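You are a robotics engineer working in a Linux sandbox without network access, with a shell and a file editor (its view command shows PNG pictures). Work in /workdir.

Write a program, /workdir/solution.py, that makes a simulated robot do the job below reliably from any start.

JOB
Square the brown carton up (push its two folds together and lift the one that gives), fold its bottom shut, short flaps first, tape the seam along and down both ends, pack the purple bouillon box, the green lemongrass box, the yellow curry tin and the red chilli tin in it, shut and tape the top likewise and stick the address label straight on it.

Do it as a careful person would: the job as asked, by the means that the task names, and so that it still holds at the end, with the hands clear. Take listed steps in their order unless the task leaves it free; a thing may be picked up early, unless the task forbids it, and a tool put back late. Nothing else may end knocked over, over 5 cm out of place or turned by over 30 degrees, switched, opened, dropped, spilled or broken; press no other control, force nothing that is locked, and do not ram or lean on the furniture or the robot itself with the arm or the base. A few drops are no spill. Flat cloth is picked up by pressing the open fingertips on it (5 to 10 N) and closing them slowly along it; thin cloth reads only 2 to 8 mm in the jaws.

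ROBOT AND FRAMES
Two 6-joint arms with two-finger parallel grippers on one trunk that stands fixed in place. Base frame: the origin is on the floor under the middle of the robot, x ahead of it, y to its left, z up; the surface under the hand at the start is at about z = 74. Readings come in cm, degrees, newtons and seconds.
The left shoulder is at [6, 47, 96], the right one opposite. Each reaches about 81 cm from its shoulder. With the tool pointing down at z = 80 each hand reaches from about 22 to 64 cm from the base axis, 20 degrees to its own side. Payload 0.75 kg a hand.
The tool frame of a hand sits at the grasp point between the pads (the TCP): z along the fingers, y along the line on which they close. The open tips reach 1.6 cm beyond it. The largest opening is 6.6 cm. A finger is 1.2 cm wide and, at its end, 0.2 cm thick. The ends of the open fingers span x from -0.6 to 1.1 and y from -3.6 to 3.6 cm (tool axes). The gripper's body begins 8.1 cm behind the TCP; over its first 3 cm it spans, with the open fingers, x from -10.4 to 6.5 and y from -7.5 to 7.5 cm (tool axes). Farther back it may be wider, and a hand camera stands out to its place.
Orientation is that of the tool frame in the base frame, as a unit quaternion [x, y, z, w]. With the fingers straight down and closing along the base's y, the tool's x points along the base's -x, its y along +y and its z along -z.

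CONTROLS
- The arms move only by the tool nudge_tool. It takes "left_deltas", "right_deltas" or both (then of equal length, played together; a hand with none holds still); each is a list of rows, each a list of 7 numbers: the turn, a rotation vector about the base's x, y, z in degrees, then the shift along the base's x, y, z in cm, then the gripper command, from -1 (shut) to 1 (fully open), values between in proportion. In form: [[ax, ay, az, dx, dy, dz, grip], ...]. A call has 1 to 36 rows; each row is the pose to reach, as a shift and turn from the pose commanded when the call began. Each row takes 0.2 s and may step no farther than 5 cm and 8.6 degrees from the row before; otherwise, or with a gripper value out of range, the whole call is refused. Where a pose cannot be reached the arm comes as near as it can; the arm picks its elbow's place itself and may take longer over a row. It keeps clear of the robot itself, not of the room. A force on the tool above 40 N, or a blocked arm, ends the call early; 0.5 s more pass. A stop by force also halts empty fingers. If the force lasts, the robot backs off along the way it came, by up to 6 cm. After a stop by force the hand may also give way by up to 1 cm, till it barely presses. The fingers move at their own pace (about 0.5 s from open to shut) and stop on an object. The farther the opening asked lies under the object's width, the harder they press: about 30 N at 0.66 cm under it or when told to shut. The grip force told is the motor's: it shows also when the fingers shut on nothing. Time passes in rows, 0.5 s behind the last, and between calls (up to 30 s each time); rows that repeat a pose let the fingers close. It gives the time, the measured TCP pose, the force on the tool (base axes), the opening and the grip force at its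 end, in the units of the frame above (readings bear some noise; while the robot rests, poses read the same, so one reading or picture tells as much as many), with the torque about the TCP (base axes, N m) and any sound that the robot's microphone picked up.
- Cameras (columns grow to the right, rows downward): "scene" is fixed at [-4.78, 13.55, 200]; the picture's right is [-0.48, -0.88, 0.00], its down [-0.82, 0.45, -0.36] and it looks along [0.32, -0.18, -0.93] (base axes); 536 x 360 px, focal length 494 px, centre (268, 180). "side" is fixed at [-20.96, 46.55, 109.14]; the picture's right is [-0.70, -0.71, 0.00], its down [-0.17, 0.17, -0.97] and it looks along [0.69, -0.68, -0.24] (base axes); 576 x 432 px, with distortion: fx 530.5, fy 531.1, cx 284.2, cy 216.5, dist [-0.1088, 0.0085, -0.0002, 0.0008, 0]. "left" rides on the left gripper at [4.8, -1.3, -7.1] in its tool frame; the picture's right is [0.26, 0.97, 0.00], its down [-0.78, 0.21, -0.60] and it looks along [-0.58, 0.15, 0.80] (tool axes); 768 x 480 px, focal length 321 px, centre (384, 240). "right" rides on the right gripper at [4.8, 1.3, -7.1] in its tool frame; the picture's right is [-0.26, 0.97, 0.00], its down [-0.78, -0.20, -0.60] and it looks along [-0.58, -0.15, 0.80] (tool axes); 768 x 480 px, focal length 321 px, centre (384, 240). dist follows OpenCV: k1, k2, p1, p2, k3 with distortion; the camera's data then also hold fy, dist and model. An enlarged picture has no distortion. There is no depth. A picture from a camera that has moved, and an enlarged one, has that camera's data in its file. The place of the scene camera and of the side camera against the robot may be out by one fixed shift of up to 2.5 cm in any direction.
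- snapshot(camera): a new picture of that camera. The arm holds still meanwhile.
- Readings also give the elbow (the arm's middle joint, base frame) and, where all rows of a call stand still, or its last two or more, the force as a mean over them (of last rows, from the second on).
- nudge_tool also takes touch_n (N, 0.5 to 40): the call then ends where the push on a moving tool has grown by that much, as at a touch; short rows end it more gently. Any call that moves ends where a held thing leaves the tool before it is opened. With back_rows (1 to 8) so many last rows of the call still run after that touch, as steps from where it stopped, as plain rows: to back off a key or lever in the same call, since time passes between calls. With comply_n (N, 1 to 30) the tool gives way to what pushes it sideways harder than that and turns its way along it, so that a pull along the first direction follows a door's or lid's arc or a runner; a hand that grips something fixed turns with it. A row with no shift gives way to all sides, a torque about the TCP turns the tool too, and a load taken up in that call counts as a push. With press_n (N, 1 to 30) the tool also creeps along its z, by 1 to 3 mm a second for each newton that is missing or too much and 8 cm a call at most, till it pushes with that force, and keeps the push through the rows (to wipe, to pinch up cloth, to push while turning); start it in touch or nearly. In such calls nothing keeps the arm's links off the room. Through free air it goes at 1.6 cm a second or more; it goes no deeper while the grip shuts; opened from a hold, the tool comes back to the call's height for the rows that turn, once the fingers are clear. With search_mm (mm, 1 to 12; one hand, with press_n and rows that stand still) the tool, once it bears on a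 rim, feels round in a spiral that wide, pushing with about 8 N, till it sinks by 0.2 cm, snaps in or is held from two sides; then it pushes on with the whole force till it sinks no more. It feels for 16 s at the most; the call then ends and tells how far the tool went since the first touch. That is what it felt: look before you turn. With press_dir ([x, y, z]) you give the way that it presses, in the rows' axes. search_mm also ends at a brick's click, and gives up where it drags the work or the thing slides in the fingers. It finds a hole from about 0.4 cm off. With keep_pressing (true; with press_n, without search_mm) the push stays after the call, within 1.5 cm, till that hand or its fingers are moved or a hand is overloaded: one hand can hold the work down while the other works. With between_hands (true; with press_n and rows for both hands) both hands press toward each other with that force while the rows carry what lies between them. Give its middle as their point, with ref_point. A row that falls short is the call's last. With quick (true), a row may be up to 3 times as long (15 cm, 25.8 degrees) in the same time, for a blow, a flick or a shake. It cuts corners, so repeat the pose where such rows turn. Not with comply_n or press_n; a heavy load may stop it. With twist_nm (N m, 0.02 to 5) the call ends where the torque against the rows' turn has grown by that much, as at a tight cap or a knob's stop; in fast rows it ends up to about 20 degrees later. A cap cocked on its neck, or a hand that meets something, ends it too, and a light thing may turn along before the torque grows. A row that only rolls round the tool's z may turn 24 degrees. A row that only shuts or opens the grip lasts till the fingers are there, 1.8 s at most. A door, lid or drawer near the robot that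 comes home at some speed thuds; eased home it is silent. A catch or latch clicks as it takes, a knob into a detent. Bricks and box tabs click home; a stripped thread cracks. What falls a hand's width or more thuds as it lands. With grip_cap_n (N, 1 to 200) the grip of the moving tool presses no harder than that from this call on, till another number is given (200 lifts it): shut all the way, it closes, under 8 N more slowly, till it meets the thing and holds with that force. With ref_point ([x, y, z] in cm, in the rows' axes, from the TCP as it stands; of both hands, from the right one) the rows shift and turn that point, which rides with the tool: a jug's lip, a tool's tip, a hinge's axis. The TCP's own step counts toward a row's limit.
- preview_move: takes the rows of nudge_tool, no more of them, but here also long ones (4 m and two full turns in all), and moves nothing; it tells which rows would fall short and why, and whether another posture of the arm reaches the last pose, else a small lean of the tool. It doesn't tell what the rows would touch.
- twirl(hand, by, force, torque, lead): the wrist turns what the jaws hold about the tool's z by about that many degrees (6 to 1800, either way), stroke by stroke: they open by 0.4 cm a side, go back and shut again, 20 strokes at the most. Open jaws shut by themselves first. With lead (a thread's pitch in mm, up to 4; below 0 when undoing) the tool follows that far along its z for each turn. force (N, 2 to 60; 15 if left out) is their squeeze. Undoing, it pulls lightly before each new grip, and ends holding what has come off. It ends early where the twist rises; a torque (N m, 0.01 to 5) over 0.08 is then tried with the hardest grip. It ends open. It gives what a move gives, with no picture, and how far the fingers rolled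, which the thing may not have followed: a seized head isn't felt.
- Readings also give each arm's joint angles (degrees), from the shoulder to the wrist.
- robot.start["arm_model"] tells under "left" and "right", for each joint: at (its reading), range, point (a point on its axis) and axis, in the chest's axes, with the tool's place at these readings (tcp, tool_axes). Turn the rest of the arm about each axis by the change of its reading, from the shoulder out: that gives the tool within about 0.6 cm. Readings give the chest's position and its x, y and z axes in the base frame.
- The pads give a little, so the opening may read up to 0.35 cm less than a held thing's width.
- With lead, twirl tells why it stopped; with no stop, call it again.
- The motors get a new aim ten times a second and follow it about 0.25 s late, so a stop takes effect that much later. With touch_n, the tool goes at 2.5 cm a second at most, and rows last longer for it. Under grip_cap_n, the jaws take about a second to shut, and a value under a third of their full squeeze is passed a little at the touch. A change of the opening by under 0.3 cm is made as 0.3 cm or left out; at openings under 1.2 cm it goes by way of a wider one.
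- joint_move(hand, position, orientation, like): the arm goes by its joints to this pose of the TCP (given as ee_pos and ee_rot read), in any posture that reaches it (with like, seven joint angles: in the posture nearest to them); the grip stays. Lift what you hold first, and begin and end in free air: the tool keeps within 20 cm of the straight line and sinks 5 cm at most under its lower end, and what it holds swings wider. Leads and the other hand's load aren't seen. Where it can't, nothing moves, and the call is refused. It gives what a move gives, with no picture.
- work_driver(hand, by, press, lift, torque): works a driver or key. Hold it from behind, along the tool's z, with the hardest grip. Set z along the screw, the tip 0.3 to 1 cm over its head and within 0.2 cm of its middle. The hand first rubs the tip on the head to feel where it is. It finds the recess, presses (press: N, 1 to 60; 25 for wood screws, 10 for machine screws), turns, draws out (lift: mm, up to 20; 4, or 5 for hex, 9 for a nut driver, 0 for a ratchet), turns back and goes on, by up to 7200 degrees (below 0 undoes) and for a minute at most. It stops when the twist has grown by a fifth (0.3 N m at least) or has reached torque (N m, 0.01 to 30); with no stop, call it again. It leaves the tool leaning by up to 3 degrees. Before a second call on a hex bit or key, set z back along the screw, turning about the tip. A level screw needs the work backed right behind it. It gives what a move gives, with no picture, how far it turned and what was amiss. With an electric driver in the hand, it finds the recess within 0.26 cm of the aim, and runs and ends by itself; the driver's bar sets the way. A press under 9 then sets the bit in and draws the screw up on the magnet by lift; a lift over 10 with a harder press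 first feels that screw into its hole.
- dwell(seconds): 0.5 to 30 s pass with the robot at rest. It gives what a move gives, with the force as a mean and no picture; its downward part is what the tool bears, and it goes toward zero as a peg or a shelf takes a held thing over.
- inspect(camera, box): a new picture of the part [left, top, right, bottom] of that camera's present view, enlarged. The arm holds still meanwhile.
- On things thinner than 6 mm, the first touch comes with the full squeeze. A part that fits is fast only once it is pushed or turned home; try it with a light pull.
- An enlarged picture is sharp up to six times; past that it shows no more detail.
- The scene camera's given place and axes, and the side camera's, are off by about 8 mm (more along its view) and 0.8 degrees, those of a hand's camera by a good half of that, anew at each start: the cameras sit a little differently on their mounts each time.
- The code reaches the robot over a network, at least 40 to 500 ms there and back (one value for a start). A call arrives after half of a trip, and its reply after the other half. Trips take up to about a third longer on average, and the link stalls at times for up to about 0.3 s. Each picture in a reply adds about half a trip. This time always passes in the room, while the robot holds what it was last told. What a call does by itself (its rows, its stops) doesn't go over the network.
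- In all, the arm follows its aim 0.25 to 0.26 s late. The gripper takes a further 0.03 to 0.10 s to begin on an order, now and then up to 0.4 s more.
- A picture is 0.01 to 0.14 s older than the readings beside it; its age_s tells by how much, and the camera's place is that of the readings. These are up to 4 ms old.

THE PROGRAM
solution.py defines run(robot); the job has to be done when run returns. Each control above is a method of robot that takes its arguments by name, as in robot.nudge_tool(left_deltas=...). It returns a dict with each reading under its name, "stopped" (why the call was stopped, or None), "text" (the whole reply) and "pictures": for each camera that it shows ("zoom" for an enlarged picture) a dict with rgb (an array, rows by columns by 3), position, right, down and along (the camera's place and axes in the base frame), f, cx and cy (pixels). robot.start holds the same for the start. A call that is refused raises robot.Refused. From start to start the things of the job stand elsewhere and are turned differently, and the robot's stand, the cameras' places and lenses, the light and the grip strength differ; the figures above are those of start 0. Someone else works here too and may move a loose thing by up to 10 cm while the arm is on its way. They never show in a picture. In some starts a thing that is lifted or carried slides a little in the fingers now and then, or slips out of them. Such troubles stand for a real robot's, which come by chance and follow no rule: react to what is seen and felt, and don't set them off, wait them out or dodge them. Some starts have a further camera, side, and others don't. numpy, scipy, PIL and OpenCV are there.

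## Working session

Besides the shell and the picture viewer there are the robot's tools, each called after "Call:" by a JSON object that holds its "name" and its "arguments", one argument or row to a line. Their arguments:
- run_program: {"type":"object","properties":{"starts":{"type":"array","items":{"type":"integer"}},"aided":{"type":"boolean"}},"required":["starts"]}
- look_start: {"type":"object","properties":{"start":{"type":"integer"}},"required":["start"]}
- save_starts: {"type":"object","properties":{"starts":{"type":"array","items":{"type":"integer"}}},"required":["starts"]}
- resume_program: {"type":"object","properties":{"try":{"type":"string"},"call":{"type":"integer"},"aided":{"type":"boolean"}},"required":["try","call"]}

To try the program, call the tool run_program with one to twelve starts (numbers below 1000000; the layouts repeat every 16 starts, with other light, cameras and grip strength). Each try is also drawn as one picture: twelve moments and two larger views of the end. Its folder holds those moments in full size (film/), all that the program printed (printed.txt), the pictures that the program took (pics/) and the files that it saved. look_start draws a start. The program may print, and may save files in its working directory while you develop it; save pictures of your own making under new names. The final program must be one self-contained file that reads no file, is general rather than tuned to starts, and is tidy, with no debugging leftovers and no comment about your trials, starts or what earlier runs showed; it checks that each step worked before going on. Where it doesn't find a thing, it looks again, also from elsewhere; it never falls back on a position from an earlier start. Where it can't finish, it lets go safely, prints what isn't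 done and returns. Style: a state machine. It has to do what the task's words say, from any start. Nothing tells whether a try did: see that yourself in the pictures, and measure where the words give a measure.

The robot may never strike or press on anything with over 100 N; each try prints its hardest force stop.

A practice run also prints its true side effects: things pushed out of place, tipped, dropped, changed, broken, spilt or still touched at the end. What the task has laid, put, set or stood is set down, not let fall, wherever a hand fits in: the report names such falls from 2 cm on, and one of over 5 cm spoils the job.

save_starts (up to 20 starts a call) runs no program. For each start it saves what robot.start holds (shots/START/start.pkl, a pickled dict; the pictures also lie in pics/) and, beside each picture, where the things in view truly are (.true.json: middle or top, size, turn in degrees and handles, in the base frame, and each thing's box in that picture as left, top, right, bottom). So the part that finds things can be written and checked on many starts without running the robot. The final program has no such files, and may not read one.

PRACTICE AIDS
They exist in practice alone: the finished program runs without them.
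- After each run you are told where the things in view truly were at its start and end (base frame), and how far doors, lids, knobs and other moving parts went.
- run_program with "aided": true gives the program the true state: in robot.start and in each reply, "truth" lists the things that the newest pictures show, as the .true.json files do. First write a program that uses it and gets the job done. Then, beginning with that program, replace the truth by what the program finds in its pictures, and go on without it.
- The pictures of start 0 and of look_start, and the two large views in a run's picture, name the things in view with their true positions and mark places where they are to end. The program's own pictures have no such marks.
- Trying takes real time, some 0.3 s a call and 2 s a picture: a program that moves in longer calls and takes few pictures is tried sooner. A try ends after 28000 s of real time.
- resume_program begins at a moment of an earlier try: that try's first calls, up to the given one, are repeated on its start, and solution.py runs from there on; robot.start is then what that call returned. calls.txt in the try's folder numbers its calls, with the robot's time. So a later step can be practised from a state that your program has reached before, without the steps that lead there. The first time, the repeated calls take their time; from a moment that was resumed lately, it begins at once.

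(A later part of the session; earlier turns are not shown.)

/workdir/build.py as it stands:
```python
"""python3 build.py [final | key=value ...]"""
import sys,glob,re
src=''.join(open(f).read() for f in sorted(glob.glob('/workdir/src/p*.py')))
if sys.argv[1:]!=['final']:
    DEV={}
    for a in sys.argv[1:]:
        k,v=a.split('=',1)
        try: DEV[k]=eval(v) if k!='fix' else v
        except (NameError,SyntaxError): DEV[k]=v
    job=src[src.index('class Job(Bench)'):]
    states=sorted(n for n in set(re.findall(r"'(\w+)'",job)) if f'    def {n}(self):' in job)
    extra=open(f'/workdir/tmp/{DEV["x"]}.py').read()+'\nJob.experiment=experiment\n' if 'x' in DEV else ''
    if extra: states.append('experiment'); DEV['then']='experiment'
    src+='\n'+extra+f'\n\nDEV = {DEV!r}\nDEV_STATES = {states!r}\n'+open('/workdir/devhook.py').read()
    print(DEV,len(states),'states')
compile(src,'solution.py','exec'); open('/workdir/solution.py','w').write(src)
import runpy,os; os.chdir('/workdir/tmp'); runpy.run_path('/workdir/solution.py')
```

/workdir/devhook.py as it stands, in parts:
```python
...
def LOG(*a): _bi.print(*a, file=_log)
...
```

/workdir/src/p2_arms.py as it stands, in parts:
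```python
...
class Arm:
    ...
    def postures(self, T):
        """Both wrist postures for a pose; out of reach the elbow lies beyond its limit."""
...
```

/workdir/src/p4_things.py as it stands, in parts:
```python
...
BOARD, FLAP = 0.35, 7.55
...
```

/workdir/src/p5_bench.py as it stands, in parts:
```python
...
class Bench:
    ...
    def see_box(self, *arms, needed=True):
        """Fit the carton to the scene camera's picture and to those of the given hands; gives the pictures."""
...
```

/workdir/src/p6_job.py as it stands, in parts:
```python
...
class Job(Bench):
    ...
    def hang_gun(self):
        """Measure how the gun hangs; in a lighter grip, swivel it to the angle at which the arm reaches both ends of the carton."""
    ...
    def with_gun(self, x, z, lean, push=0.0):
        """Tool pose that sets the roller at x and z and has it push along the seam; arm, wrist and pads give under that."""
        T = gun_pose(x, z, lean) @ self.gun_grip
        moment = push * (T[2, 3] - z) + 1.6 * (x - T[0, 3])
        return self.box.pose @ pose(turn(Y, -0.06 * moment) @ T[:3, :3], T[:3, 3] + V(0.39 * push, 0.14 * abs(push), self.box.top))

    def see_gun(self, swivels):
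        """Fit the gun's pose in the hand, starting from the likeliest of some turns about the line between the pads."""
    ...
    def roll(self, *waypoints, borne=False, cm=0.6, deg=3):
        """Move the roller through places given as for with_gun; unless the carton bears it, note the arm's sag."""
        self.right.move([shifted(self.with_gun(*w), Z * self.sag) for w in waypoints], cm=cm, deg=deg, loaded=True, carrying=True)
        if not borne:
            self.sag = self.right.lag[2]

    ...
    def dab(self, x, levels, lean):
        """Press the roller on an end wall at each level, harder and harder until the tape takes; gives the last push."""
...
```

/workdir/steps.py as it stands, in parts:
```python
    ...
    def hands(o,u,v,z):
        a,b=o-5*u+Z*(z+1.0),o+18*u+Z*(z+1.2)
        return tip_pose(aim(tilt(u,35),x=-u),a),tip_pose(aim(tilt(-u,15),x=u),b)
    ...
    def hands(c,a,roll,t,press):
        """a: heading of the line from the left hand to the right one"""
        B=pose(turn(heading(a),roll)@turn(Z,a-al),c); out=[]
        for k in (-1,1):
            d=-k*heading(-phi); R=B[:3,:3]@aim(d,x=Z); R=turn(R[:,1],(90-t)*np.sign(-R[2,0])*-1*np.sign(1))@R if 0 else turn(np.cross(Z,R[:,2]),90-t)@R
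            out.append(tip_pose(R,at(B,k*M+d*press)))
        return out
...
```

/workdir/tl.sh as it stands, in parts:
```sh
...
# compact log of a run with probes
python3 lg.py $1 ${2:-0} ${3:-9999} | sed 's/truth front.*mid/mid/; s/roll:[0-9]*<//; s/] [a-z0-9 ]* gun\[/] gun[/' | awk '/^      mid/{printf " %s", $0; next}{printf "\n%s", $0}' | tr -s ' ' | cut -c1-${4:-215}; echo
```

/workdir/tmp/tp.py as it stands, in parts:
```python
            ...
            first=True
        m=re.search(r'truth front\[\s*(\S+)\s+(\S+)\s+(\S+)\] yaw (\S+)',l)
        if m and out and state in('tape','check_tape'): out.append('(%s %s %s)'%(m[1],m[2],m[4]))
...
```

```bash
cd /workdir; ls runs | tail -3; grep -v 'snaps\|inspe\|dwell\|joint\|preview' runs/106_start51/log.txt | sed 's/roll:[0-9]*<//; s/truth front/tf/' | cut -c1-175 | grep -v '^      tf' | head -90
```

```text
105_start61
105_start63
106_start51
resumed /workdir/runs/105_start51/job_1197.0_hang_gun.pkl [ 0.  0. -0.]
== hang_gun at call 615 t 0 cpu 1
616 1199s hang_gun:1692 nudge R7 tip[57.6 -26.8 104.2] lag[0.2 -0 0.9] a1 F[-9 -2 -6] w2.19
    fit 618_001 tape share 0.52 n 116 x[0.8 -0.7 0.8 -1.6 -2.8 0.6] sd 0.12 roll [59.3 -30.1 95.9] roller [55.2 -26. 85.3] | gun [58.0, -29.1, 99.8] -4.0 t92
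619 1203s hang_gun:1701 nudge R5 tip[57 -26.2 105.4] lag[0.2 -0.1 0.7] a1 F[3 1 -8] w2.19
    fit 621_002 tape share 0.50 n 113 x[-0. -0.2 -0. 1.3 0.7 2.3] sd 0.13 roll [58.6 -30.2 97.2] roller [54.4 -26.4 86.5] | gun [57.4, -28.7, 101.1] -53.0 t89
== tape at call 619 t 1203 cpu 1
622 1208s tape:1756 nudge R8 tip[60.8 -30.3 97.6] lag[0.4 0.3 1 ] a2 F[-10 0 -6] w2.19 M[2 -29 -12]
624 1210s tape:1757 nudge R3 tip[59.7 -29.1 96.9] lag[0.4 0.1 0.9] a2 F[14 1 -5] w2.19 M[-15 5 18]
626 1213s tape:1757 nudge R3 tip[58.9 -28.4 97 ] lag[-0.5 1.8 0.7] a3 F[13 -1 -5] w2.27 M[-6 -83 2]
628 1215s tape:1757 nudge R3 tip[60 -29.2 96.8] lag[0.1 0.2 0.9] a1 F[-10 -0 -5] w2.19 M[17 -10 -22]
630 1218s tape:1757 nudge R2 tip[60 -29.2 96.8] lag[0.1 0.2 0.9] a1 F[-8 -0 -3] w2.19 M[16 -7 -17]
632 1220s tape:1757 nudge R4 tip[58.8 -28.2 96.9] lag[-0.5 1.9 0.9] a3 F[16 -3 -4] w2.32 M[-15 -71 27]
634 1223s tape:1757 nudge R4 tip[59.8 -29.1 96.7] lag[0.3 0.1 1 ] a1 F[-5 -1 -4] w2.19 M[-1 16 15]
636 1225s tape:1757 nudge R2 tip[59.8 -29.1 96.7] lag[0.2 0.2 1 ] a1 F[-5 -1 -4] w2.19 M[-1 14 13]
638 1228s tape:1757 nudge R4 tip[58.8 -28.1 97.1] lag[-0.8 2.2 0.7] a4 F[13 -2 -7] w2.35 M[8 -131 -18] | heard: rip
640 1230s tape:1757 nudge R4 tip[59.8 -29.1 96.8] lag[0.2 0.1 1 ] a1 F[-5 -1 -4] w2.19 M[-3 21 15]
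642 1233s tape:1757 nudge R3 tip[59.9 -29.1 98.7] lag[0.2 0.1 1 ] a1 F[3 0 -9] w2.19 M[23 -10 -17]
644 1236s tape:1757 nudge R4 tip[58.8 -28.1 99 ] lag[-0.8 2.2 0.7] a4 F[13 -2 -6] w2.35 M[12 -142 -26] | heard: rip
646 1238s tape:1757 nudge R4 tip[59.7 -29.2 98.8] lag[0.3 0.3 0.9] a1 F[-10 -1 -5] w2.30 M[0 18 11]
648 1241s tape:1757 nudge R3 tip[60 -29.4 100.7] lag[0.1 0.4 0.8] a1 F[3 -0 -8] w2.19 M[17 -10 -16]
650 1244s tape:1757 nudge R4 tip[58.9 -28.1 100.6] lag[-0.8 2.2 0.8] a4 F[18 -3 -4] w2.35 M[2 -125 -11] | heard: rip
652 1246s tape:1757 nudge R4 tip[60 -29.1 100.5] lag[0.1 0.1 0.9] a1 F[-9 -0 -6] w2.19 M[13 -4 -13]
654 1251s tape:1758 nudge R14 tip[51.1 -21.2 106.2] lag[0.3 0.1 0.6] a1 F[8 4 -2] w2.19 M[-14 25 8]
    fit 657_003 card share 0.61 n 234 x[42.5 -15. -42.9 94. 90. 90. 90. 90. 90. 90. 89.9 90. ] sd 0.06
658 1259s tape:1760 nudge R23 tip[45.1 -15.6 105.5] lag[-0.3 0.6 -2.2] a3 F[5 1 11] w2.19 M[-36 -8 2] | heard: rip, rip, rip
660 1264s tape:1765 nudge L13 tip[39.7 -4 92.5] lag[0.1 0.1 -0.2] a0 F[4 -9 -2] w6.59
663 1271s tape:1768 nudge L13 tip[43.7 -6.7 81.8] lag[-0.1 1 -3.2] a3 F[-10 14 22] w6.59
    fit 666_004 card share 0.72 n 254 x[42.5 -15. -42.7 93.7 90. 90. 90. 90. 90. 90. 89.9 90. ] sd 0.04
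667 1280s tape:1770 nudge R27 tip[35.6 -7.1 106.1] lag[0.3 0.3 -0 ] a1 F[-2 -1 -8] w2.19 M[26 16 6] | heard: rip, rip, rip, rip
669 1284s tape:1771 nudge R12 tip[22.8 4.8 98 ] lag[0.3 0.1 1 ] a2 F[1 -10 -3] w2.19 M[-1 55 15]
671 1287s tape:1772 nudge R4 tip[22.6 5 95.9] lag[0.2 0.2 0.9] a1 F[1 -4 -2] w2.19 M[-0 18 -21]
673 1289s tape:1772 nudge R3 tip[23.1 4.3 96.1] lag[2.2 -0.4 0.7] a2 F[-5 14 -5] w2.27 M[-22 67 -35] | heard: rip
675 1292s tape:1772 nudge R3 tip[22.5 5.2 95.9] lag[0.3 0.1 0.9] a1 F[1 -10 -5] w2.27 M[9 40 25]
677 1294s tape:1772 nudge R3 tip[22.5 5 94.1] lag[0.3 0.2 0.8] a1 F[-0 -1 -3] w2.27 M[-5 24 -23]
679 1297s tape:1772 nudge R3 tip[23.6 4.1 93.9] lag[1.7 -0.3 1 ] a3 F[-6 13 -6] w2.32 M[-33 92 -39] | heard: rip
681 1299s tape:1772 nudge R3 tip[22.4 5.1 93.9] lag[0.4 0.1 0.9] a1 F[1 -9 -2] w2.32 M[12 41 22]
683 1302s tape:1772 nudge R3 tip[22.4 5 92 ] lag[0.4 0.2 0.8] a1 F[0 -0 -1] w2.32 M[-4 28 -24]
685 1304s tape:1772 nudge R3 tip[23.7 4 91.9] lag[1.6 -0.2 1 ] a3 F[-4 14 -8] w2.35 M[-22 103 -35] | heard: snap, rip
687 1306s tape:1772 nudge R3 tip[22.4 5.1 92.1] lag[0.3 0.1 0.8] a1 F[-0 -10 -3] w2.35 M[13 42 21]
689 1311s tape:1774 nudge R12 tip[26.2 2.1 95.3] lag[1 -0.2 0.6] a2 F[-1 13 -7] w2.32 M[2 42 -12]
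691 1314s tape:1774 nudge R6 tip[27.6 0.8 96.7] lag[1 -0.2 0.6] a2 F[-1 11 -5] w2.32 M[4 30 -17] | heard: snap
693 1317s tape:1778 nudge R8 tip[24.2 3.5 102.7] lag[0.4 0.1 0.8] a2 F[1 -10 -5] w2.32 M[4 50 12]
695 1320s tape:1779 nudge L6 tip[46.9 -1.9 89.3] lag[0.2 0.1 0.1] a0 F[2 -1 -4] w6.59
== return_gun at call 695 t 1320 cpu 3
699 1334s lay_gun:1792<return_gun:1803 nudge R36 tip[43.8 -42.3 115 ] lag[-0.1 -0.1 0.4] a1 F[2 0 -2] w2.24
700 1337s lay_gun:1792<return_gun:1803 nudge R11 tip[37.2 -44.7 98.6] lag[0.4 0.1 -0.2] a0 F[7 0 -3] w2.24
701 1342s lay_gun:1793<return_gun:1803 nudge R21 tip[33.4 -44.2 75.7] lag[0.2 -0.1 -0.1] a0 F[-4 0 1] w2.19
702 1344s lay_gun:1795<return_gun:1803 nudge R2 tip[33.4 -44.2 75.7] lag[0.2 -0 -0.1] a0 F[-2 -1 -1] w6.59
703 1347s lay_gun:1796<return_gun:1803 nudge R5 tip[33.7 -44.2 87.1] lag[-0 -0 -0.5] a1 F[1 0 -4] w6.59
    fit 706_005 red share 0.87 n 118 x[39.8 -43.1 -3.6] sd 0.05 | tin [40.7, -17.5, 79.9] 94.0 t0
== check_tape at call 704 t 1350 cpu 3
    fit 707_006 card share 0.88 n 204 x[42.7 -14.9 -42.3 92.6 90. 90. 90. 90. 90. 90. 89.9 90. ] sd 0.04
    coverage 1.0
709 1355s check_tape:1814 nudge L1 tip[32.8 69 104.9] lag[0.2 0.1 -0 ] a0 F[-1 0 -4] w6.59 R1 tip[32.5 -69.4 104.4] lag[0.1 -0 -0.3] a0 F[2 -4 -1] w6.59 M[6 -24 4]
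    coverage 1.0
    coverage 1.0
== stick_label at call 717 t 1372 cpu 3
stopped
end t 1372 cpu 3
```

```bash
cd /workdir
cat > tmp/x7.py <<'EOF'
def experiment(self):
    self.hang_gun()
    left,right=self.hands.arms
    end=11+BOARD+1.2
    lean = next((lean for lean in range(-21, -6, 3) if right.postures(self.with_gun(end, 0.3, lean))[0][2] > 52), -6)
    LOG('lean',lean)
    self.roll((end + 2.5, -3.5, lean), cm=1.5, deg=4)
    z=-4.6
    for lean,off,cm,deg in ((lean,2.5,4.8,8.4),(lean,1.2,3,8.4),(-6,1.2,1.5,3),(0,1.2,1.5,3),(-6,2.5,4.8,8.4),(-30,1.2,1.5,3)):
        for push in (2.5,3.5,4.5,5.5,6.5):
            self.roll((end+off,z,lean),cm=1.2)
            self.roll((end,z,lean,-push),borne=True,cm=cm,deg=deg)
            h=self.hands.heard; w=right.width
            self.roll((end+off,z,lean),cm=1.5,borne=True)
            if 'rip' in h+self.hands.heard: break
        LOG('RESULT',lean,off,cm,'push',push,h,self.hands.heard,w,z)
        z+=0.65
    return None
EOF
python3 build.py src=105_start51 call=615 state=hang_gun troubles=0 x=x7 "fix=job.box.known={0,1,2,3};job.box.flaps[:]=90"
```

```text
{'src': '105_start51', 'call': 615, 'state': 'hang_gun', 'troubles': 0, 'x': 'x7', 'fix': 'job.box.known={0,1,2,3};job.box.flaps[:]=90', 'then': 'experiment'} 20 states
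```

Call:
{"name": "resume_program", "arguments": {
  "try": "105_start51",
  "call": 615,
  "aided": true
}}

```text
start 51: the program ran to its end; ended at 1352 s after 91 calls; force stops 0; side effects: kit carton back top is still touched; kit carton front top is still touched; kit gun is still touched; picture: runs/107_start51/film.png
truly, at the start (base frame, cm): brown carton middle [37.2, -6.6, 74.2], turned -88.0 degrees; purple bouillon box middle [46.4, 21.8, 75.6], turned 165.0 degrees; brown carton inside top [32.7, -6.7, 81.8], turned -88.0 degrees; green lemongrass box middle [31.7, 21.8, 75.7], turned -159.0 degrees; yellow curry tin middle [35.4, 10.9, 75.9], turned 41.0 degrees; red chilli tin middle [56.0, -1.8, 75.8], turned 156.0 degrees; address label middle [58.0, 18.8, 81.5], turned -80.0 degrees; blue toothpick holder middle [26.2, 38.5, 76.9], turned -90.0 degrees; black pepper shaker middle [33.4, 41.5, 76.8], turned -90.0 degrees; brown carton left bottom flap middle [28.6, -3.3, 74.8], turned to 0.0 degrees (shut 90.0, open 0.0); brown carton front bottom flap middle [28.3, -6.8, 74.2], turned to 0.0 degrees (shut 90.0, open 0.0); brown carton back bottom flap middle [28.8, -21.8, 75.1], turned to 0.0 degrees (shut 90.0, open 0.0); label feeder middle [60.5, 19.2, 77.7], turned -80.0 degrees; brown carton left wall middle [37.1, -3.0, 74.8], turned to 2.0 degrees (shut 90.0, open 0.0); brown carton back wall middle [37.7, -21.5, 75.1], turned to 178.0 degrees (shut 90.0, open 0.0); small sherry glass middle [26.2, 45.5, 76.8], turned -90.0 degrees
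truly, at the end (base frame, cm): brown carton middle [46.7, -8.3, 79.2], turned -44.0 degrees; address label middle [58.0, 18.8, 81.5], turned -80.0 degrees; brown carton left top flap middle [36.4, -8.9, 83.9], turned to 90.7 degrees (shut 90.0, open 0.0); brown carton front top flap middle [44.0, -11.1, 84.3], turned to 90.3 degrees (shut 90.0, open 0.0); brown carton back top flap middle [39.2, -17.1, 84.3], turned to 90.4 degrees (shut 90.0, open 0.0); brown carton left wall middle [33.5, -6.4, 79.2], turned to 87.4 degrees (shut 90.0, open 0.0); brown carton back wall middle [36.5, -19.9, 79.2], turned to 92.6 degrees (shut 90.0, open 0.0); red tape gun middle [60.1, -30.3, 90.7], turned 121.0 degrees; brown carton right top flap middle [46.8, -19.3, 83.7], turned to 92.9 degrees (shut 90.0, open 0.0); brown carton front bottom flap middle [44.0, -11.1, 74.2], turned to 90.0 degrees (shut 90.0, open 0.0); brown carton right wall middle [49.7, -21.9, 79.2], turned to 87.4 degrees (shut 90.0, open 0.0); leaflet middle [73.8, -19.8, 87.3], turned -97.0 degrees; steel drip dish middle [49.6, -58.5, 75.0], turned -90.0 degrees; label feeder middle [60.5, 19.2, 77.7], turned -80.0 degrees; wooden leg middle [36.1, -58.2, 78.0], turned -90.0 degrees
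truly, parts that move: brown carton left bottom flap turns from 90 (shut) to 0 (open) degrees: 0 at the start, 0 to 0 on the way, 0 at the end; brown carton front bottom flap turns from 90 (shut) to 0 (open) degrees: 0 at the start, 0 to 90 on the way, 90 at the end; brown carton back bottom flap turns from 90 (shut) to 0 (open) degrees: 0 at the start, 0 to 0 on the way, 0 at the end; brown carton left wall turns from 90 (shut) to 0 (open) degrees: 2 at the start, 2 to 87.4 on the way, 87.4 at the end; brown carton back wall turns from 90 (shut) to 0 (open) degrees: 178 at the start, 92.6 to 178 on the way, 92.6 at the end; brown carton left top flap turns from 90 (shut) to 0 (open) degrees: 90.7 at the start, 90.7 to 90.7 on the way, 90.7 at the end; brown carton front top flap turns from 90 (shut) to 0 (open) degrees: 90.4 at the start, 90.3 to 90.4 on the way, 90.3 at the end; brown carton back top flap turns from 90 (shut) to 0 (open) degrees: 90.4 at the start, 90.4 to 90.4 on the way, 90.4 at the end
The carton is packed, taped and labelled.
```

```bash
cd /workdir; grep 'RESULT\|lean\|rip' runs/107_start51/log.txt | sed 's/roll:[0-9]*<//' | cut -c1-175; grep 'nudge' runs/107_start51/log.txt | awk 'NR>3 && (NR-3)%3==2' | sed 's/roll:[0-9]*<//' | cut -c1-130 | head -30
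```

```text
lean -21
630 1220s experiment:2032 nudge R2 tip[58.7 -28 97 ] lag[-0.3 1.3 0.7] a3 F[14 -1 -6] w2.30 M[-9 -83 3] | heard: rip
RESULT -21 2.5 4.8 push 4.5 rip None 2.3 -4.6
RESULT -21 1.2 3 push 6.5 None None 2.35 -3.9499999999999997
RESULT -6 1.2 1.5 push 6.5 None None 2.35 -3.3
RESULT 0 1.2 1.5 push 6.5 None None 2.32 -2.65
RESULT -6 2.5 4.8 push 6.5 None None 2.35 -2.0
RESULT -30 1.2 1.5 push 6.5 None None 2.38 -1.35
624 1211s experiment:2032 nudge R2 tip[59 -28.7 96.9] lag[-0.1 1.3 0.7] a2 F[15 -2 -4] w2.21 M[-16 -55 23]
627 1216s experiment:2032 nudge R2 tip[58.8 -28.4 96.8] lag[-0.1 1.3 0.8] a2 F[16 -1 -4] w2.24 M[-15 -60 23]
630 1220s experiment:2032 nudge R2 tip[58.7 -28 97 ] lag[-0.3 1.3 0.7] a3 F[14 -1 -6] w2.30 M[-9 -83 3] | heard: rip
633 1225s experiment:2032 nudge R2 tip[59 -28.7 97.6] lag[-0.2 1.2 0.7] a2 F[16 -1 -4] w2.19 M[-14 -53 19]
636 1230s experiment:2032 nudge R2 tip[58.9 -28.6 97.4] lag[-0.2 1.5 0.8] a3 F[17 -2 -4] w2.21 M[-17 -58 24]
639 1235s experiment:2032 nudge R3 tip[59 -28.2 97.4] lag[-0.5 1.5 0.9] a3 F[16 -2 -4] w2.27 M[-13 -73 21]
642 1240s experiment:2032 nudge R3 tip[58.9 -28.1 97.6] lag[-0.6 1.8 0.9] a3 F[15 -3 -6] w2.30 M[-6 -83 9]
645 1245s experiment:2032 nudge R3 tip[58.7 -28 97.6] lag[-0.6 2.1 0.8] a3 F[18 -2 -5] w2.35 M[-4 -102 2]
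648 1251s experiment:2032 nudge R3 tip[55.7 -25.3 99.8] lag[-0.2 1 0.5] a2 F[12 0 -5] w2.19 M[10 -48 3]
651 1256s experiment:2032 nudge R3 tip[55.7 -25.4 100.1] lag[-0.4 1.4 0.6] a2 F[13 2 -6] w2.19 M[5 -74 -4]
654 1261s experiment:2032 nudge R4 tip[55.6 -25.1 100.2] lag[-0.5 1.6 0.6] a3 F[13 -0 -4] w2.24 M[-8 -76 9]
657 1266s experiment:2032 nudge R4 tip[55.5 -24.8 100.1] lag[-0.6 1.7 0.6] a3 F[13 1 -5] w2.27 M[-0 -87 -3]
660 1272s experiment:2032 nudge R4 tip[55.3 -24.7 100.2] lag[-0.6 1.9 0.5] a4 F[10 -1 -6] w2.35 M[19 -125 -19]
663 1277s experiment:2032 nudge R3 tip[54.2 -24 100.9] lag[-0.2 1 0.5] a2 F[12 1 -3] w2.19 M[-15 -47 10]
666 1282s experiment:2032 nudge R3 tip[54.4 -23.9 101.1] lag[-0.5 1.2 0.7] a2 F[13 1 -5] w2.19 M[7 -70 -2]
669 1287s experiment:2032 nudge R4 tip[54.2 -23.7 101.2] lag[-0.6 1.4 0.6] a3 F[12 1 -5] w2.21 M[-0 -76 -2]
672 1292s experiment:2032 nudge R4 tip[54 -23.5 100.8] lag[-0.6 1.6 0.9] a3 F[9 -1 -3] w2.27 M[-22 -71 15]
675 1298s experiment:2032 nudge R4 tip[54 -23.3 100.7] lag[-0.8 1.8 0.8] a4 F[6 -3 -1] w2.32 M[3 -101 -2]
678 1303s experiment:2032 nudge R2 tip[55.6 -25.2 101.5] lag[-0.2 0.9 0.5] a2 F[11 0 -5] w2.19 M[2 -26 8]
681 1308s experiment:2032 nudge R2 tip[55.6 -25.2 101.3] lag[-0.3 1.3 0.7] a2 F[13 1 -2] w2.21 M[-21 -49 16]
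684 1313s experiment:2032 nudge R2 tip[55.4 -24.9 101.3] lag[-0.3 1.3 0.7] a3 F[13 1 -4] w2.24 M[-12 -72 12]
687 1318s experiment:2032 nudge R2 tip[55.3 -24.5 101.4] lag[-0.4 1.3 0.7] a3 F[14 1 -4] w2.32 M[2 -89 4]
690 1323s experiment:2032 nudge R3 tip[55.2 -24.5 101.4] lag[-0.6 1.7 0.5] a3 F[16 -1 -3] w2.35 M[-23 -89 9]
693 1330s experiment:2032 nudge R3 tip[61 -30.6 98.6] lag[-0.3 1.5 0.9] a2 F[17 -3 -4] w2.24 M[-24 -58 21]
696 1334s experiment:2032 nudge R3 tip[60.8 -30.2 98.3] lag[-0.3 1.5 1 ] a2 F[17 -2 -4] w2.27 M[-21 -71 14]
699 1340s experiment:2032 nudge R4 tip[60.8 -30 98.5] lag[-0.4 1.7 1 ] a3 F[18 -2 -4] w2.32 M[-17 -91 9]
702 1345s experiment:2032 nudge R4 tip[60.7 -30 98.5] lag[-0.6 2 1 ] a4 F[17 -3 -4] w2.32 M[-8 -109 6]
705 1350s experiment:2032 nudge R4 tip[60.6 -29.9 98.5] lag[-0.7 2.3 0.9] a4 F[18 -4 -4] w2.38 M[-6 -117 7]
```

```bash
cd /workdir; cat > tmp/x7.py <<'EOF'
def experiment(self):
    self.hang_gun()
    left,right=self.hands.arms
    end=11+BOARD+1.2
    self.roll((end + 2.5, -3.5, -21), cm=1.5, deg=4)
    zs=[-4.7,-0.9]
    for k,(lean,off,cm,deg) in enumerate(((-21,2.5,4.8,8.4),(-21,2.5,4.8,8.4),(-9,2.5,4.8,8.4),(-9,2.5,4.8,8.4),(-9,1.2,1.5,3),(-9,1.2,1.5,3),(-1,1.2,1.5,3),(-1,1.2,1.5,3),(-15,4,4.8,8.4),(-15,4,4.8,8.4),(-15,1.5,4.8,8.4),(-15,1.5,4.8,8.4))):
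        z=zs[0]
        for push in (2.5,3.5,4.5,5.5,6.5,7.5):
            self.roll((end+off,z,lean),cm=1.5,deg=5)
            self.roll((end,z,lean,-push),borne=True,cm=cm,deg=deg)
            h=self.hands.heard; w=right.width
            self.roll((end+off,z,lean),cm=2,deg=5,borne=True)
            if 'rip' in h+self.hands.heard or 'snap' in h+self.hands.heard: zs=zs[::-1]; break
        LOG('RESULT',lean,off,cm,'push',push,h,self.hands.heard,w,z)
    return None
EOF
python3 build.py src=105_start51 call=615 state=hang_gun troubles=0 x=x7 "fix=job.box.known={0,1,2,3};job.box.flaps[:]=90"
```

```text
{'src': '105_start51', 'call': 615, 'state': 'hang_gun', 'troubles': 0, 'x': 'x7', 'fix': 'job.box.known={0,1,2,3};job.box.flaps[:]=90', 'then': 'experiment'} 20 states
```

Call:
{"name": "resume_program", "arguments": {
  "try": "105_start51",
  "call": 615,
  "aided": true
}}

```text
start 51: the program ran to its end; ended at 1444 s after 148 calls; force stops 0; side effects: kit carton back top is still touched; kit carton front top is still touched; kit gun is still touched; picture: runs/108_start51/film.png
truly, at the start (base frame, cm): brown carton middle [37.2, -6.6, 74.2], turned -88.0 degrees; purple bouillon box middle [46.4, 21.8, 75.6], turned 165.0 degrees; brown carton inside top [32.7, -6.7, 81.8], turned -88.0 degrees; green lemongrass box middle [31.7, 21.8, 75.7], turned -159.0 degrees; yellow curry tin middle [35.4, 10.9, 75.9], turned 41.0 degrees; red chilli tin middle [56.0, -1.8, 75.8], turned 156.0 degrees; address label middle [58.0, 18.8, 81.5], turned -80.0 degrees; blue toothpick holder middle [26.2, 38.5, 76.9], turned -90.0 degrees; black pepper shaker middle [33.4, 41.5, 76.8], turned -90.0 degrees; brown carton left bottom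 flap middle [28.6, -3.3, 74.8], turned to 0.0 degrees (shut 90.0, open 0.0); brown carton front bottom flap middle [28.3, -6.8, 74.2], turned to 0.0 degrees (shut 90.0, open 0.0); brown carton back bottom flap middle [28.8, -21.8, 75.1], turned to 0.0 degrees (shut 90.0, open 0.0); label feeder middle [60.5, 19.2, 77.7], turned -80.0 degrees; brown carton left wall middle [37.1, -3.0, 74.8], turned to 2.0 degrees (shut 90.0, open 0.0); brown carton back wall middle [37.7, -21.5, 75.1], turned to 178.0 degrees (shut 90.0, open 0.0); small sherry glass middle [26.2, 45.5, 76.8], turned -90.0 degrees
truly, at the end (base frame, cm): brown carton middle [45.5, -7.2, 79.2], turned -43.0 degrees; address label middle [58.0, 18.8, 81.5], turned -80.0 degrees; brown carton front top flap middle [42.8, -10.0, 84.3], turned to 90.3 degrees (shut 90.0, open 0.0); brown carton left top flap middle [35.2, -7.8, 83.9], turned to 90.7 degrees (shut 90.0, open 0.0); brown carton back top flap middle [38.0, -16.0, 84.3], turned to 90.4 degrees (shut 90.0, open 0.0); brown carton right top flap middle [45.7, -18.2, 83.7], turned to 92.9 degrees (shut 90.0, open 0.0); brown carton back wall middle [35.4, -18.8, 79.2], turned to 92.6 degrees (shut 90.0, open 0.0); brown carton left wall middle [32.3, -5.3, 79.2], turned to 87.4 degrees (shut 90.0, open 0.0); red tape gun middle [58.4, -28.5, 88.9], turned 104.0 degrees; brown carton front bottom flap middle [42.8, -10.0, 74.2], turned to 90.0 degrees (shut 90.0, open 0.0); brown carton right wall middle [48.5, -20.7, 79.2], turned to 87.4 degrees (shut 90.0, open 0.0); leaflet middle [73.8, -19.8, 87.3], turned -97.0 degrees; label feeder middle [60.5, 19.2, 77.7], turned -80.0 degrees; steel drip dish middle [49.6, -58.5, 75.0], turned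 -90.0 degrees; wooden leg middle [36.1, -58.2, 78.0], turned -90.0 degrees
truly, parts that move: brown carton left bottom flap turns from 90 (shut) to 0 (open) degrees: 0 at the start, 0 to 0 on the way, 0 at the end; brown carton front bottom flap turns from 90 (shut) to 0 (open) degrees: 0 at the start, 0 to 90 on the way, 90 at the end; brown carton back bottom flap turns from 90 (shut) to 0 (open) degrees: 0 at the start, 0 to 0 on the way, 0 at the end; brown carton left wall turns from 90 (shut) to 0 (open) degrees: 2 at the start, 2 to 87.4 on the way, 87.4 at the end; brown carton back wall turns from 90 (shut) to 0 (open) degrees: 178 at the start, 92.6 to 178 on the way, 92.6 at the end; brown carton left top flap turns from 90 (shut) to 0 (open) degrees: 90.7 at the start, 90.7 to 90.7 on the way, 90.7 at the end; brown carton front top flap turns from 90 (shut) to 0 (open) degrees: 90.4 at the start, 90.3 to 90.4 on the way, 90.3 at the end; brown carton back top flap turns from 90 (shut) to 0 (open) degrees: 90.4 at the start, 90.4 to 90.4 on the way, 90.4 at the end
The carton is packed, taped and labelled.
```

```bash
cd /workdir; grep 'RESULT' runs/108_start51/log.txt | sed 's/roll:[0-9]*<//' | cut -c1-175
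```

```text
RESULT -21 2.5 4.8 push 3.5 rip None 2.24 -4.7
RESULT -21 2.5 4.8 push 2.5 rip None 2.19 -0.9
RESULT -9 2.5 4.8 push 5.5 rip None 2.27 -4.7
RESULT -9 2.5 4.8 push 2.5 rip None 2.19 -0.9
RESULT -9 1.2 1.5 push 6.5 rip None 2.32 -4.7
RESULT -9 1.2 1.5 push 6.5 rip None 2.3 -0.9
RESULT -1 1.2 1.5 push 3.5 rip None 2.19 -4.7
RESULT -1 1.2 1.5 push 4.5 snap, rip None 2.21 -0.9
RESULT -15 4 4.8 push 7.5 None None 2.35 -4.7
RESULT -15 4 4.8 push 7.5 None None 2.35 -4.7
RESULT -15 1.5 4.8 push 7.5 None None 2.32 -4.7
RESULT -15 1.5 4.8 push 7.5 None None 2.32 -4.7
```

```bash
cd /workdir; cat > tmp/x7.py <<'EOF'
def experiment(self):
    self.hang_gun()
    left,right=self.hands.arms
    end=11+BOARD+1.2
    self.roll((end + 2.5, -3.5, -6), cm=1.5, deg=4)
    zs=[-4.2,-1.0]
    for k,(lean,off,cm,deg) in enumerate(((-3,2.2,4.8,8.4),)*2+((3,2.2,4.8,8.4),)*2+((-3,1.2,4.8,8.4),)*2+((-3,1.2,1.5,3),)*2+((-10,2.2,4.8,8.4),)*2+((8,2.2,4.8,8.4),)*2):
        z=zs[0]
        for push in (0.5,1.5,2.5,3.5,4.5,5.5):
            self.roll((end+off,z,lean),cm=1.5,deg=5)
            self.roll((end,z,lean,-push),borne=True,cm=cm,deg=deg)
            h=self.hands.heard; w=right.width
            self.roll((end+off,z,lean),cm=2,deg=5,borne=True)
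            if 'rip' in h+self.hands.heard or 'snap' in h+self.hands.heard: zs=zs[::-1]; break
        LOG('RESULT',lean,off,cm,'push',push,h,self.hands.heard,w,z)
        if k%2: self.see_box(left,needed=False); self.see_gun([0])
    return None
EOF
python3 build.py src=105_start51 call=615 state=hang_gun troubles=0 x=x7 "fix=job.box.known={0,1,2,3};job.box.flaps[:]=90"
```

```text
{'src': '105_start51', 'call': 615, 'state': 'hang_gun', 'troubles': 0, 'x': 'x7', 'fix': 'job.box.known={0,1,2,3};job.box.flaps[:]=90', 'then': 'experiment'} 20 states
```

Call:
{"name": "resume_program", "arguments": {
  "try": "105_start51",
  "call": 615,
  "aided": true
}}

```text
start 51: the program ran to its end; ended at 1420 s after 151 calls; force stops 0; side effects: kit carton back top is still touched; kit carton front top is still touched; kit gun is still touched; picture: runs/109_start51/film.png
truly, at the start (base frame, cm): brown carton middle [37.2, -6.6, 74.2], turned -88.0 degrees; purple bouillon box middle [46.4, 21.8, 75.6], turned 165.0 degrees; brown carton inside top [32.7, -6.7, 81.8], turned -88.0 degrees; green lemongrass box middle [31.7, 21.8, 75.7], turned -159.0 degrees; yellow curry tin middle [35.4, 10.9, 75.9], turned 41.0 degrees; red chilli tin middle [56.0, -1.8, 75.8], turned 156.0 degrees; address label middle [58.0, 18.8, 81.5], turned -80.0 degrees; blue toothpick holder middle [26.2, 38.5, 76.9], turned -90.0 degrees; black pepper shaker middle [33.4, 41.5, 76.8], turned -90.0 degrees; brown carton left bottom flap middle [28.6, -3.3, 74.8], turned to 0.0 degrees (shut 90.0, open 0.0); brown carton front bottom flap middle [28.3, -6.8, 74.2], turned to 0.0 degrees (shut 90.0, open 0.0); brown carton back bottom flap middle [28.8,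 -21.8, 75.1], turned to 0.0 degrees (shut 90.0, open 0.0); label feeder middle [60.5, 19.2, 77.7], turned -80.0 degrees; brown carton left wall middle [37.1, -3.0, 74.8], turned to 2.0 degrees (shut 90.0, open 0.0); brown carton back wall middle [37.7, -21.5, 75.1], turned to 178.0 degrees (shut 90.0, open 0.0); small sherry glass middle [26.2, 45.5, 76.8], turned -90.0 degrees
truly, at the end (base frame, cm): brown carton middle [46.0, -7.7, 79.2], turned -43.0 degrees; address label middle [58.0, 18.8, 81.5], turned -80.0 degrees; brown carton left top flap middle [35.7, -8.3, 83.9], turned to 90.7 degrees (shut 90.0, open 0.0); brown carton front top flap middle [43.4, -10.5, 84.3], turned to 90.3 degrees (shut 90.0, open 0.0); brown carton back top flap middle [38.6, -16.5, 84.3], turned to 90.4 degrees (shut 90.0, open 0.0); brown carton left wall middle [32.8, -5.8, 79.2], turned to 87.4 degrees (shut 90.0, open 0.0); red tape gun middle [54.0, -25.4, 97.0], turned -26.0 degrees; brown carton right top flap middle [46.2, -18.7, 83.7], turned to 92.9 degrees (shut 90.0, open 0.0); brown carton front bottom flap middle [43.4, -10.5, 74.2], turned to 90.0 degrees (shut 90.0, open 0.0); brown carton right wall middle [49.1, -21.2, 79.2], turned to 87.4 degrees (shut 90.0, open 0.0); leaflet middle [73.8, -19.8, 87.3], turned -97.0 degrees; label feeder middle [60.5, 19.2, 77.7], turned -80.0 degrees
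truly, parts that move: brown carton left bottom flap turns from 90 (shut) to 0 (open) degrees: 0 at the start, 0 to 0 on the way, 0 at the end; brown carton front bottom flap turns from 90 (shut) to 0 (open) degrees: 0 at the start, 0 to 90 on the way, 90 at the end; brown carton back bottom flap turns from 90 (shut) to 0 (open) degrees: 0 at the start, 0 to 90 on the way, 90 at the end; brown carton left wall turns from 90 (shut) to 0 (open) degrees: 2 at the start, 2 to 87.4 on the way, 87.4 at the end; brown carton back wall turns from 90 (shut) to 0 (open) degrees: 178 at the start, 92.6 to 178 on the way, 92.6 at the end; brown carton left top flap turns from 90 (shut) to 0 (open) degrees: 90.7 at the start, 90.7 to 90.7 on the way, 90.7 at the end; brown carton front top flap turns from 90 (shut) to 0 (open) degrees: 90.4 at the start, 90.3 to 90.4 on the way, 90.3 at the end; brown carton back top flap turns from 90 (shut) to 0 (open) degrees: 90.4 at the start, 90.4 to 90.4 on the way, 90.4 at the end
The carton is packed, taped and labelled.
```

```bash
cd /workdir; grep 'RESULT\|fit\|truth\|!!' runs/109_start51/log.txt | sed 's/roll:[0-9]*<//; s/ 90\. 90.*\]//' | cut -c1-185
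```

```text
    fit 618_001 tape share 0.54 n 121 x[0.8 -0.7 0.9 -1.7 -2.8 0.5] sd 0.11 roll [59.4 -30.1 95.8] roller [55.2 -26. 85.3] | gun [58.0, -29.1, 99.8] -4.0 t92
    fit 621_002 tape share 0.51 n 114 x[-0.1 -0.1 -0. 1.4 0.7 2.3] sd 0.12 roll [58.6 -30.3 97.2] roller [54.4 -26.5 86.5] | gun [57.4, -28.8, 101.2] -55.0 t89
RESULT -3 2.2 4.8 push 1.5 rip None 2.19 -4.2
RESULT -3 2.2 4.8 push 2.5 rip None 2.19 -1.0
    fit 639_003 card share 0.67 n 260 x[42.3 -14.8 -43.2 93.2 sd 0.05
      truth front[47.2 -8.8 79.2] yaw -43.0 tilt 90 mid[42.2 -14.7 79.2] b90 f90 l91 r93 sq87
    fit 641_004 tape share 0.39 n 85 x[0. -0.1 0.1 0.7 0.1 0.7] sd 0.20 roll [57.7 -29.5 93.6] roller [52.7 -25. 83.6] | gun [56.8, -28.2, 97.7] 153.0 t90
RESULT 3 2.2 4.8 push 1.5 rip None 2.19 -4.2
RESULT 3 2.2 4.8 push 3.5 rip None 2.21 -1.0
    fit 661_005 card share 0.66 n 258 x[42. -14.5 -43.6 92.8 sd 0.04
      truth front[47. -8.6 79.2] yaw -44.0 tilt 90 mid[41.9 -14.4 79.2] b90 f90 l91 r93 sq87
    fit 663_006 tape share 0.38 n 76 x[0.2 0.1 0.2 0.6 -0.3 0.5] sd 0.21 roll [56.6 -29. 94.2] roller [52.5 -25.2 83.6] | gun [55.4, -27.4, 98.2] -48.0 t89
RESULT -3 1.2 4.8 push 4.5 rip None 2.24 -4.2
RESULT -3 1.2 4.8 push 0.5 rip None 2.19 -1.0
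    fit 683_007 card share 0.68 n 257 x[41.9 -14.4 -43.5 92.7 sd 0.04
      truth front[46.9 -8.5 79.2] yaw -44.0 tilt 90 mid[41.8 -14.3 79.2] b90 f90 l91 r93 sq87
    fit 685_008 tape share 0.38 n 84 x[0.1 -0. 0.2 0.2 -0.8 0. ] sd 0.19 roll [56.5 -28.7 93.4] roller [51.7 -24.1 83.3] | gun [55.5, -27.4, 97.5] 127.0 t90
RESULT -3 1.2 1.5 push 5.5 rip None 2.32 -4.2
RESULT -3 1.2 1.5 push 0.5 rip None 2.19 -1.0
    fit 708_009 card share 0.64 n 248 x[41.9 -14.4 -43.6 92.8 sd 0.05
      truth front[46.9 -8.5 79.2] yaw -44.0 tilt 90 mid[41.8 -14.3 79.2] b90 f90 l91 r93 sq87
    fit 710_010 tape share 0.38 n 81 x[0.4 0. 0.5 -1.6 -3.5 0.8] sd 0.25 roll [56.3 -27.8 92.9] roller [51.6 -22.7 83.1] | gun [55.5, -26.9, 97.1] 79.0 t93
RESULT -10 2.2 4.8 push 1.5 rip None 2.19 -4.2
RESULT -10 2.2 4.8 push 2.5 rip None 2.19 -1.0
    fit 727_011 card share 0.67 n 254 x[41.7 -14.2 -43.7 92.7 sd 0.04
      truth front[46.7 -8.3 79.2] yaw -44.0 tilt 90 mid[41.6 -14.1 79.2] b90 f90 l91 r93 sq87
    fit 729_012 tape share 0.39 n 85 x[-0.1 -0.2 -0.1 1.2 -0. -0.1] sd 0.23 roll [58.1 -30.4 93.1] roller [52.5 -25.1 83.9] | gun [57.5, -29.4, 97.2] 139.0 t90
RESULT 8 2.2 4.8 push 4.5 rip None 2.24 -4.2
RESULT 8 2.2 4.8 push 5.5 None rip 2.27 -1.0
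    fit 764_013 card share 0.66 n 231 x[41.1 -13.6 -43.2 92.8 sd 0.05
      truth front[46. -7.7 79.2] yaw -43.0 tilt 90 b90 f90 l91 r93 sq87
    fit 766_014 tape share 0.34 n 70 x[0.6 0.4 1.2 -1.5 -3.9 1.8] sd 0.22 roll [55.1 -26.6 92.9] roller [51.7 -22.8 82. ] | gun [54.0, -25.4, 97.0] -26.0 t92
!! The carton is packed, taped and labelled.
```

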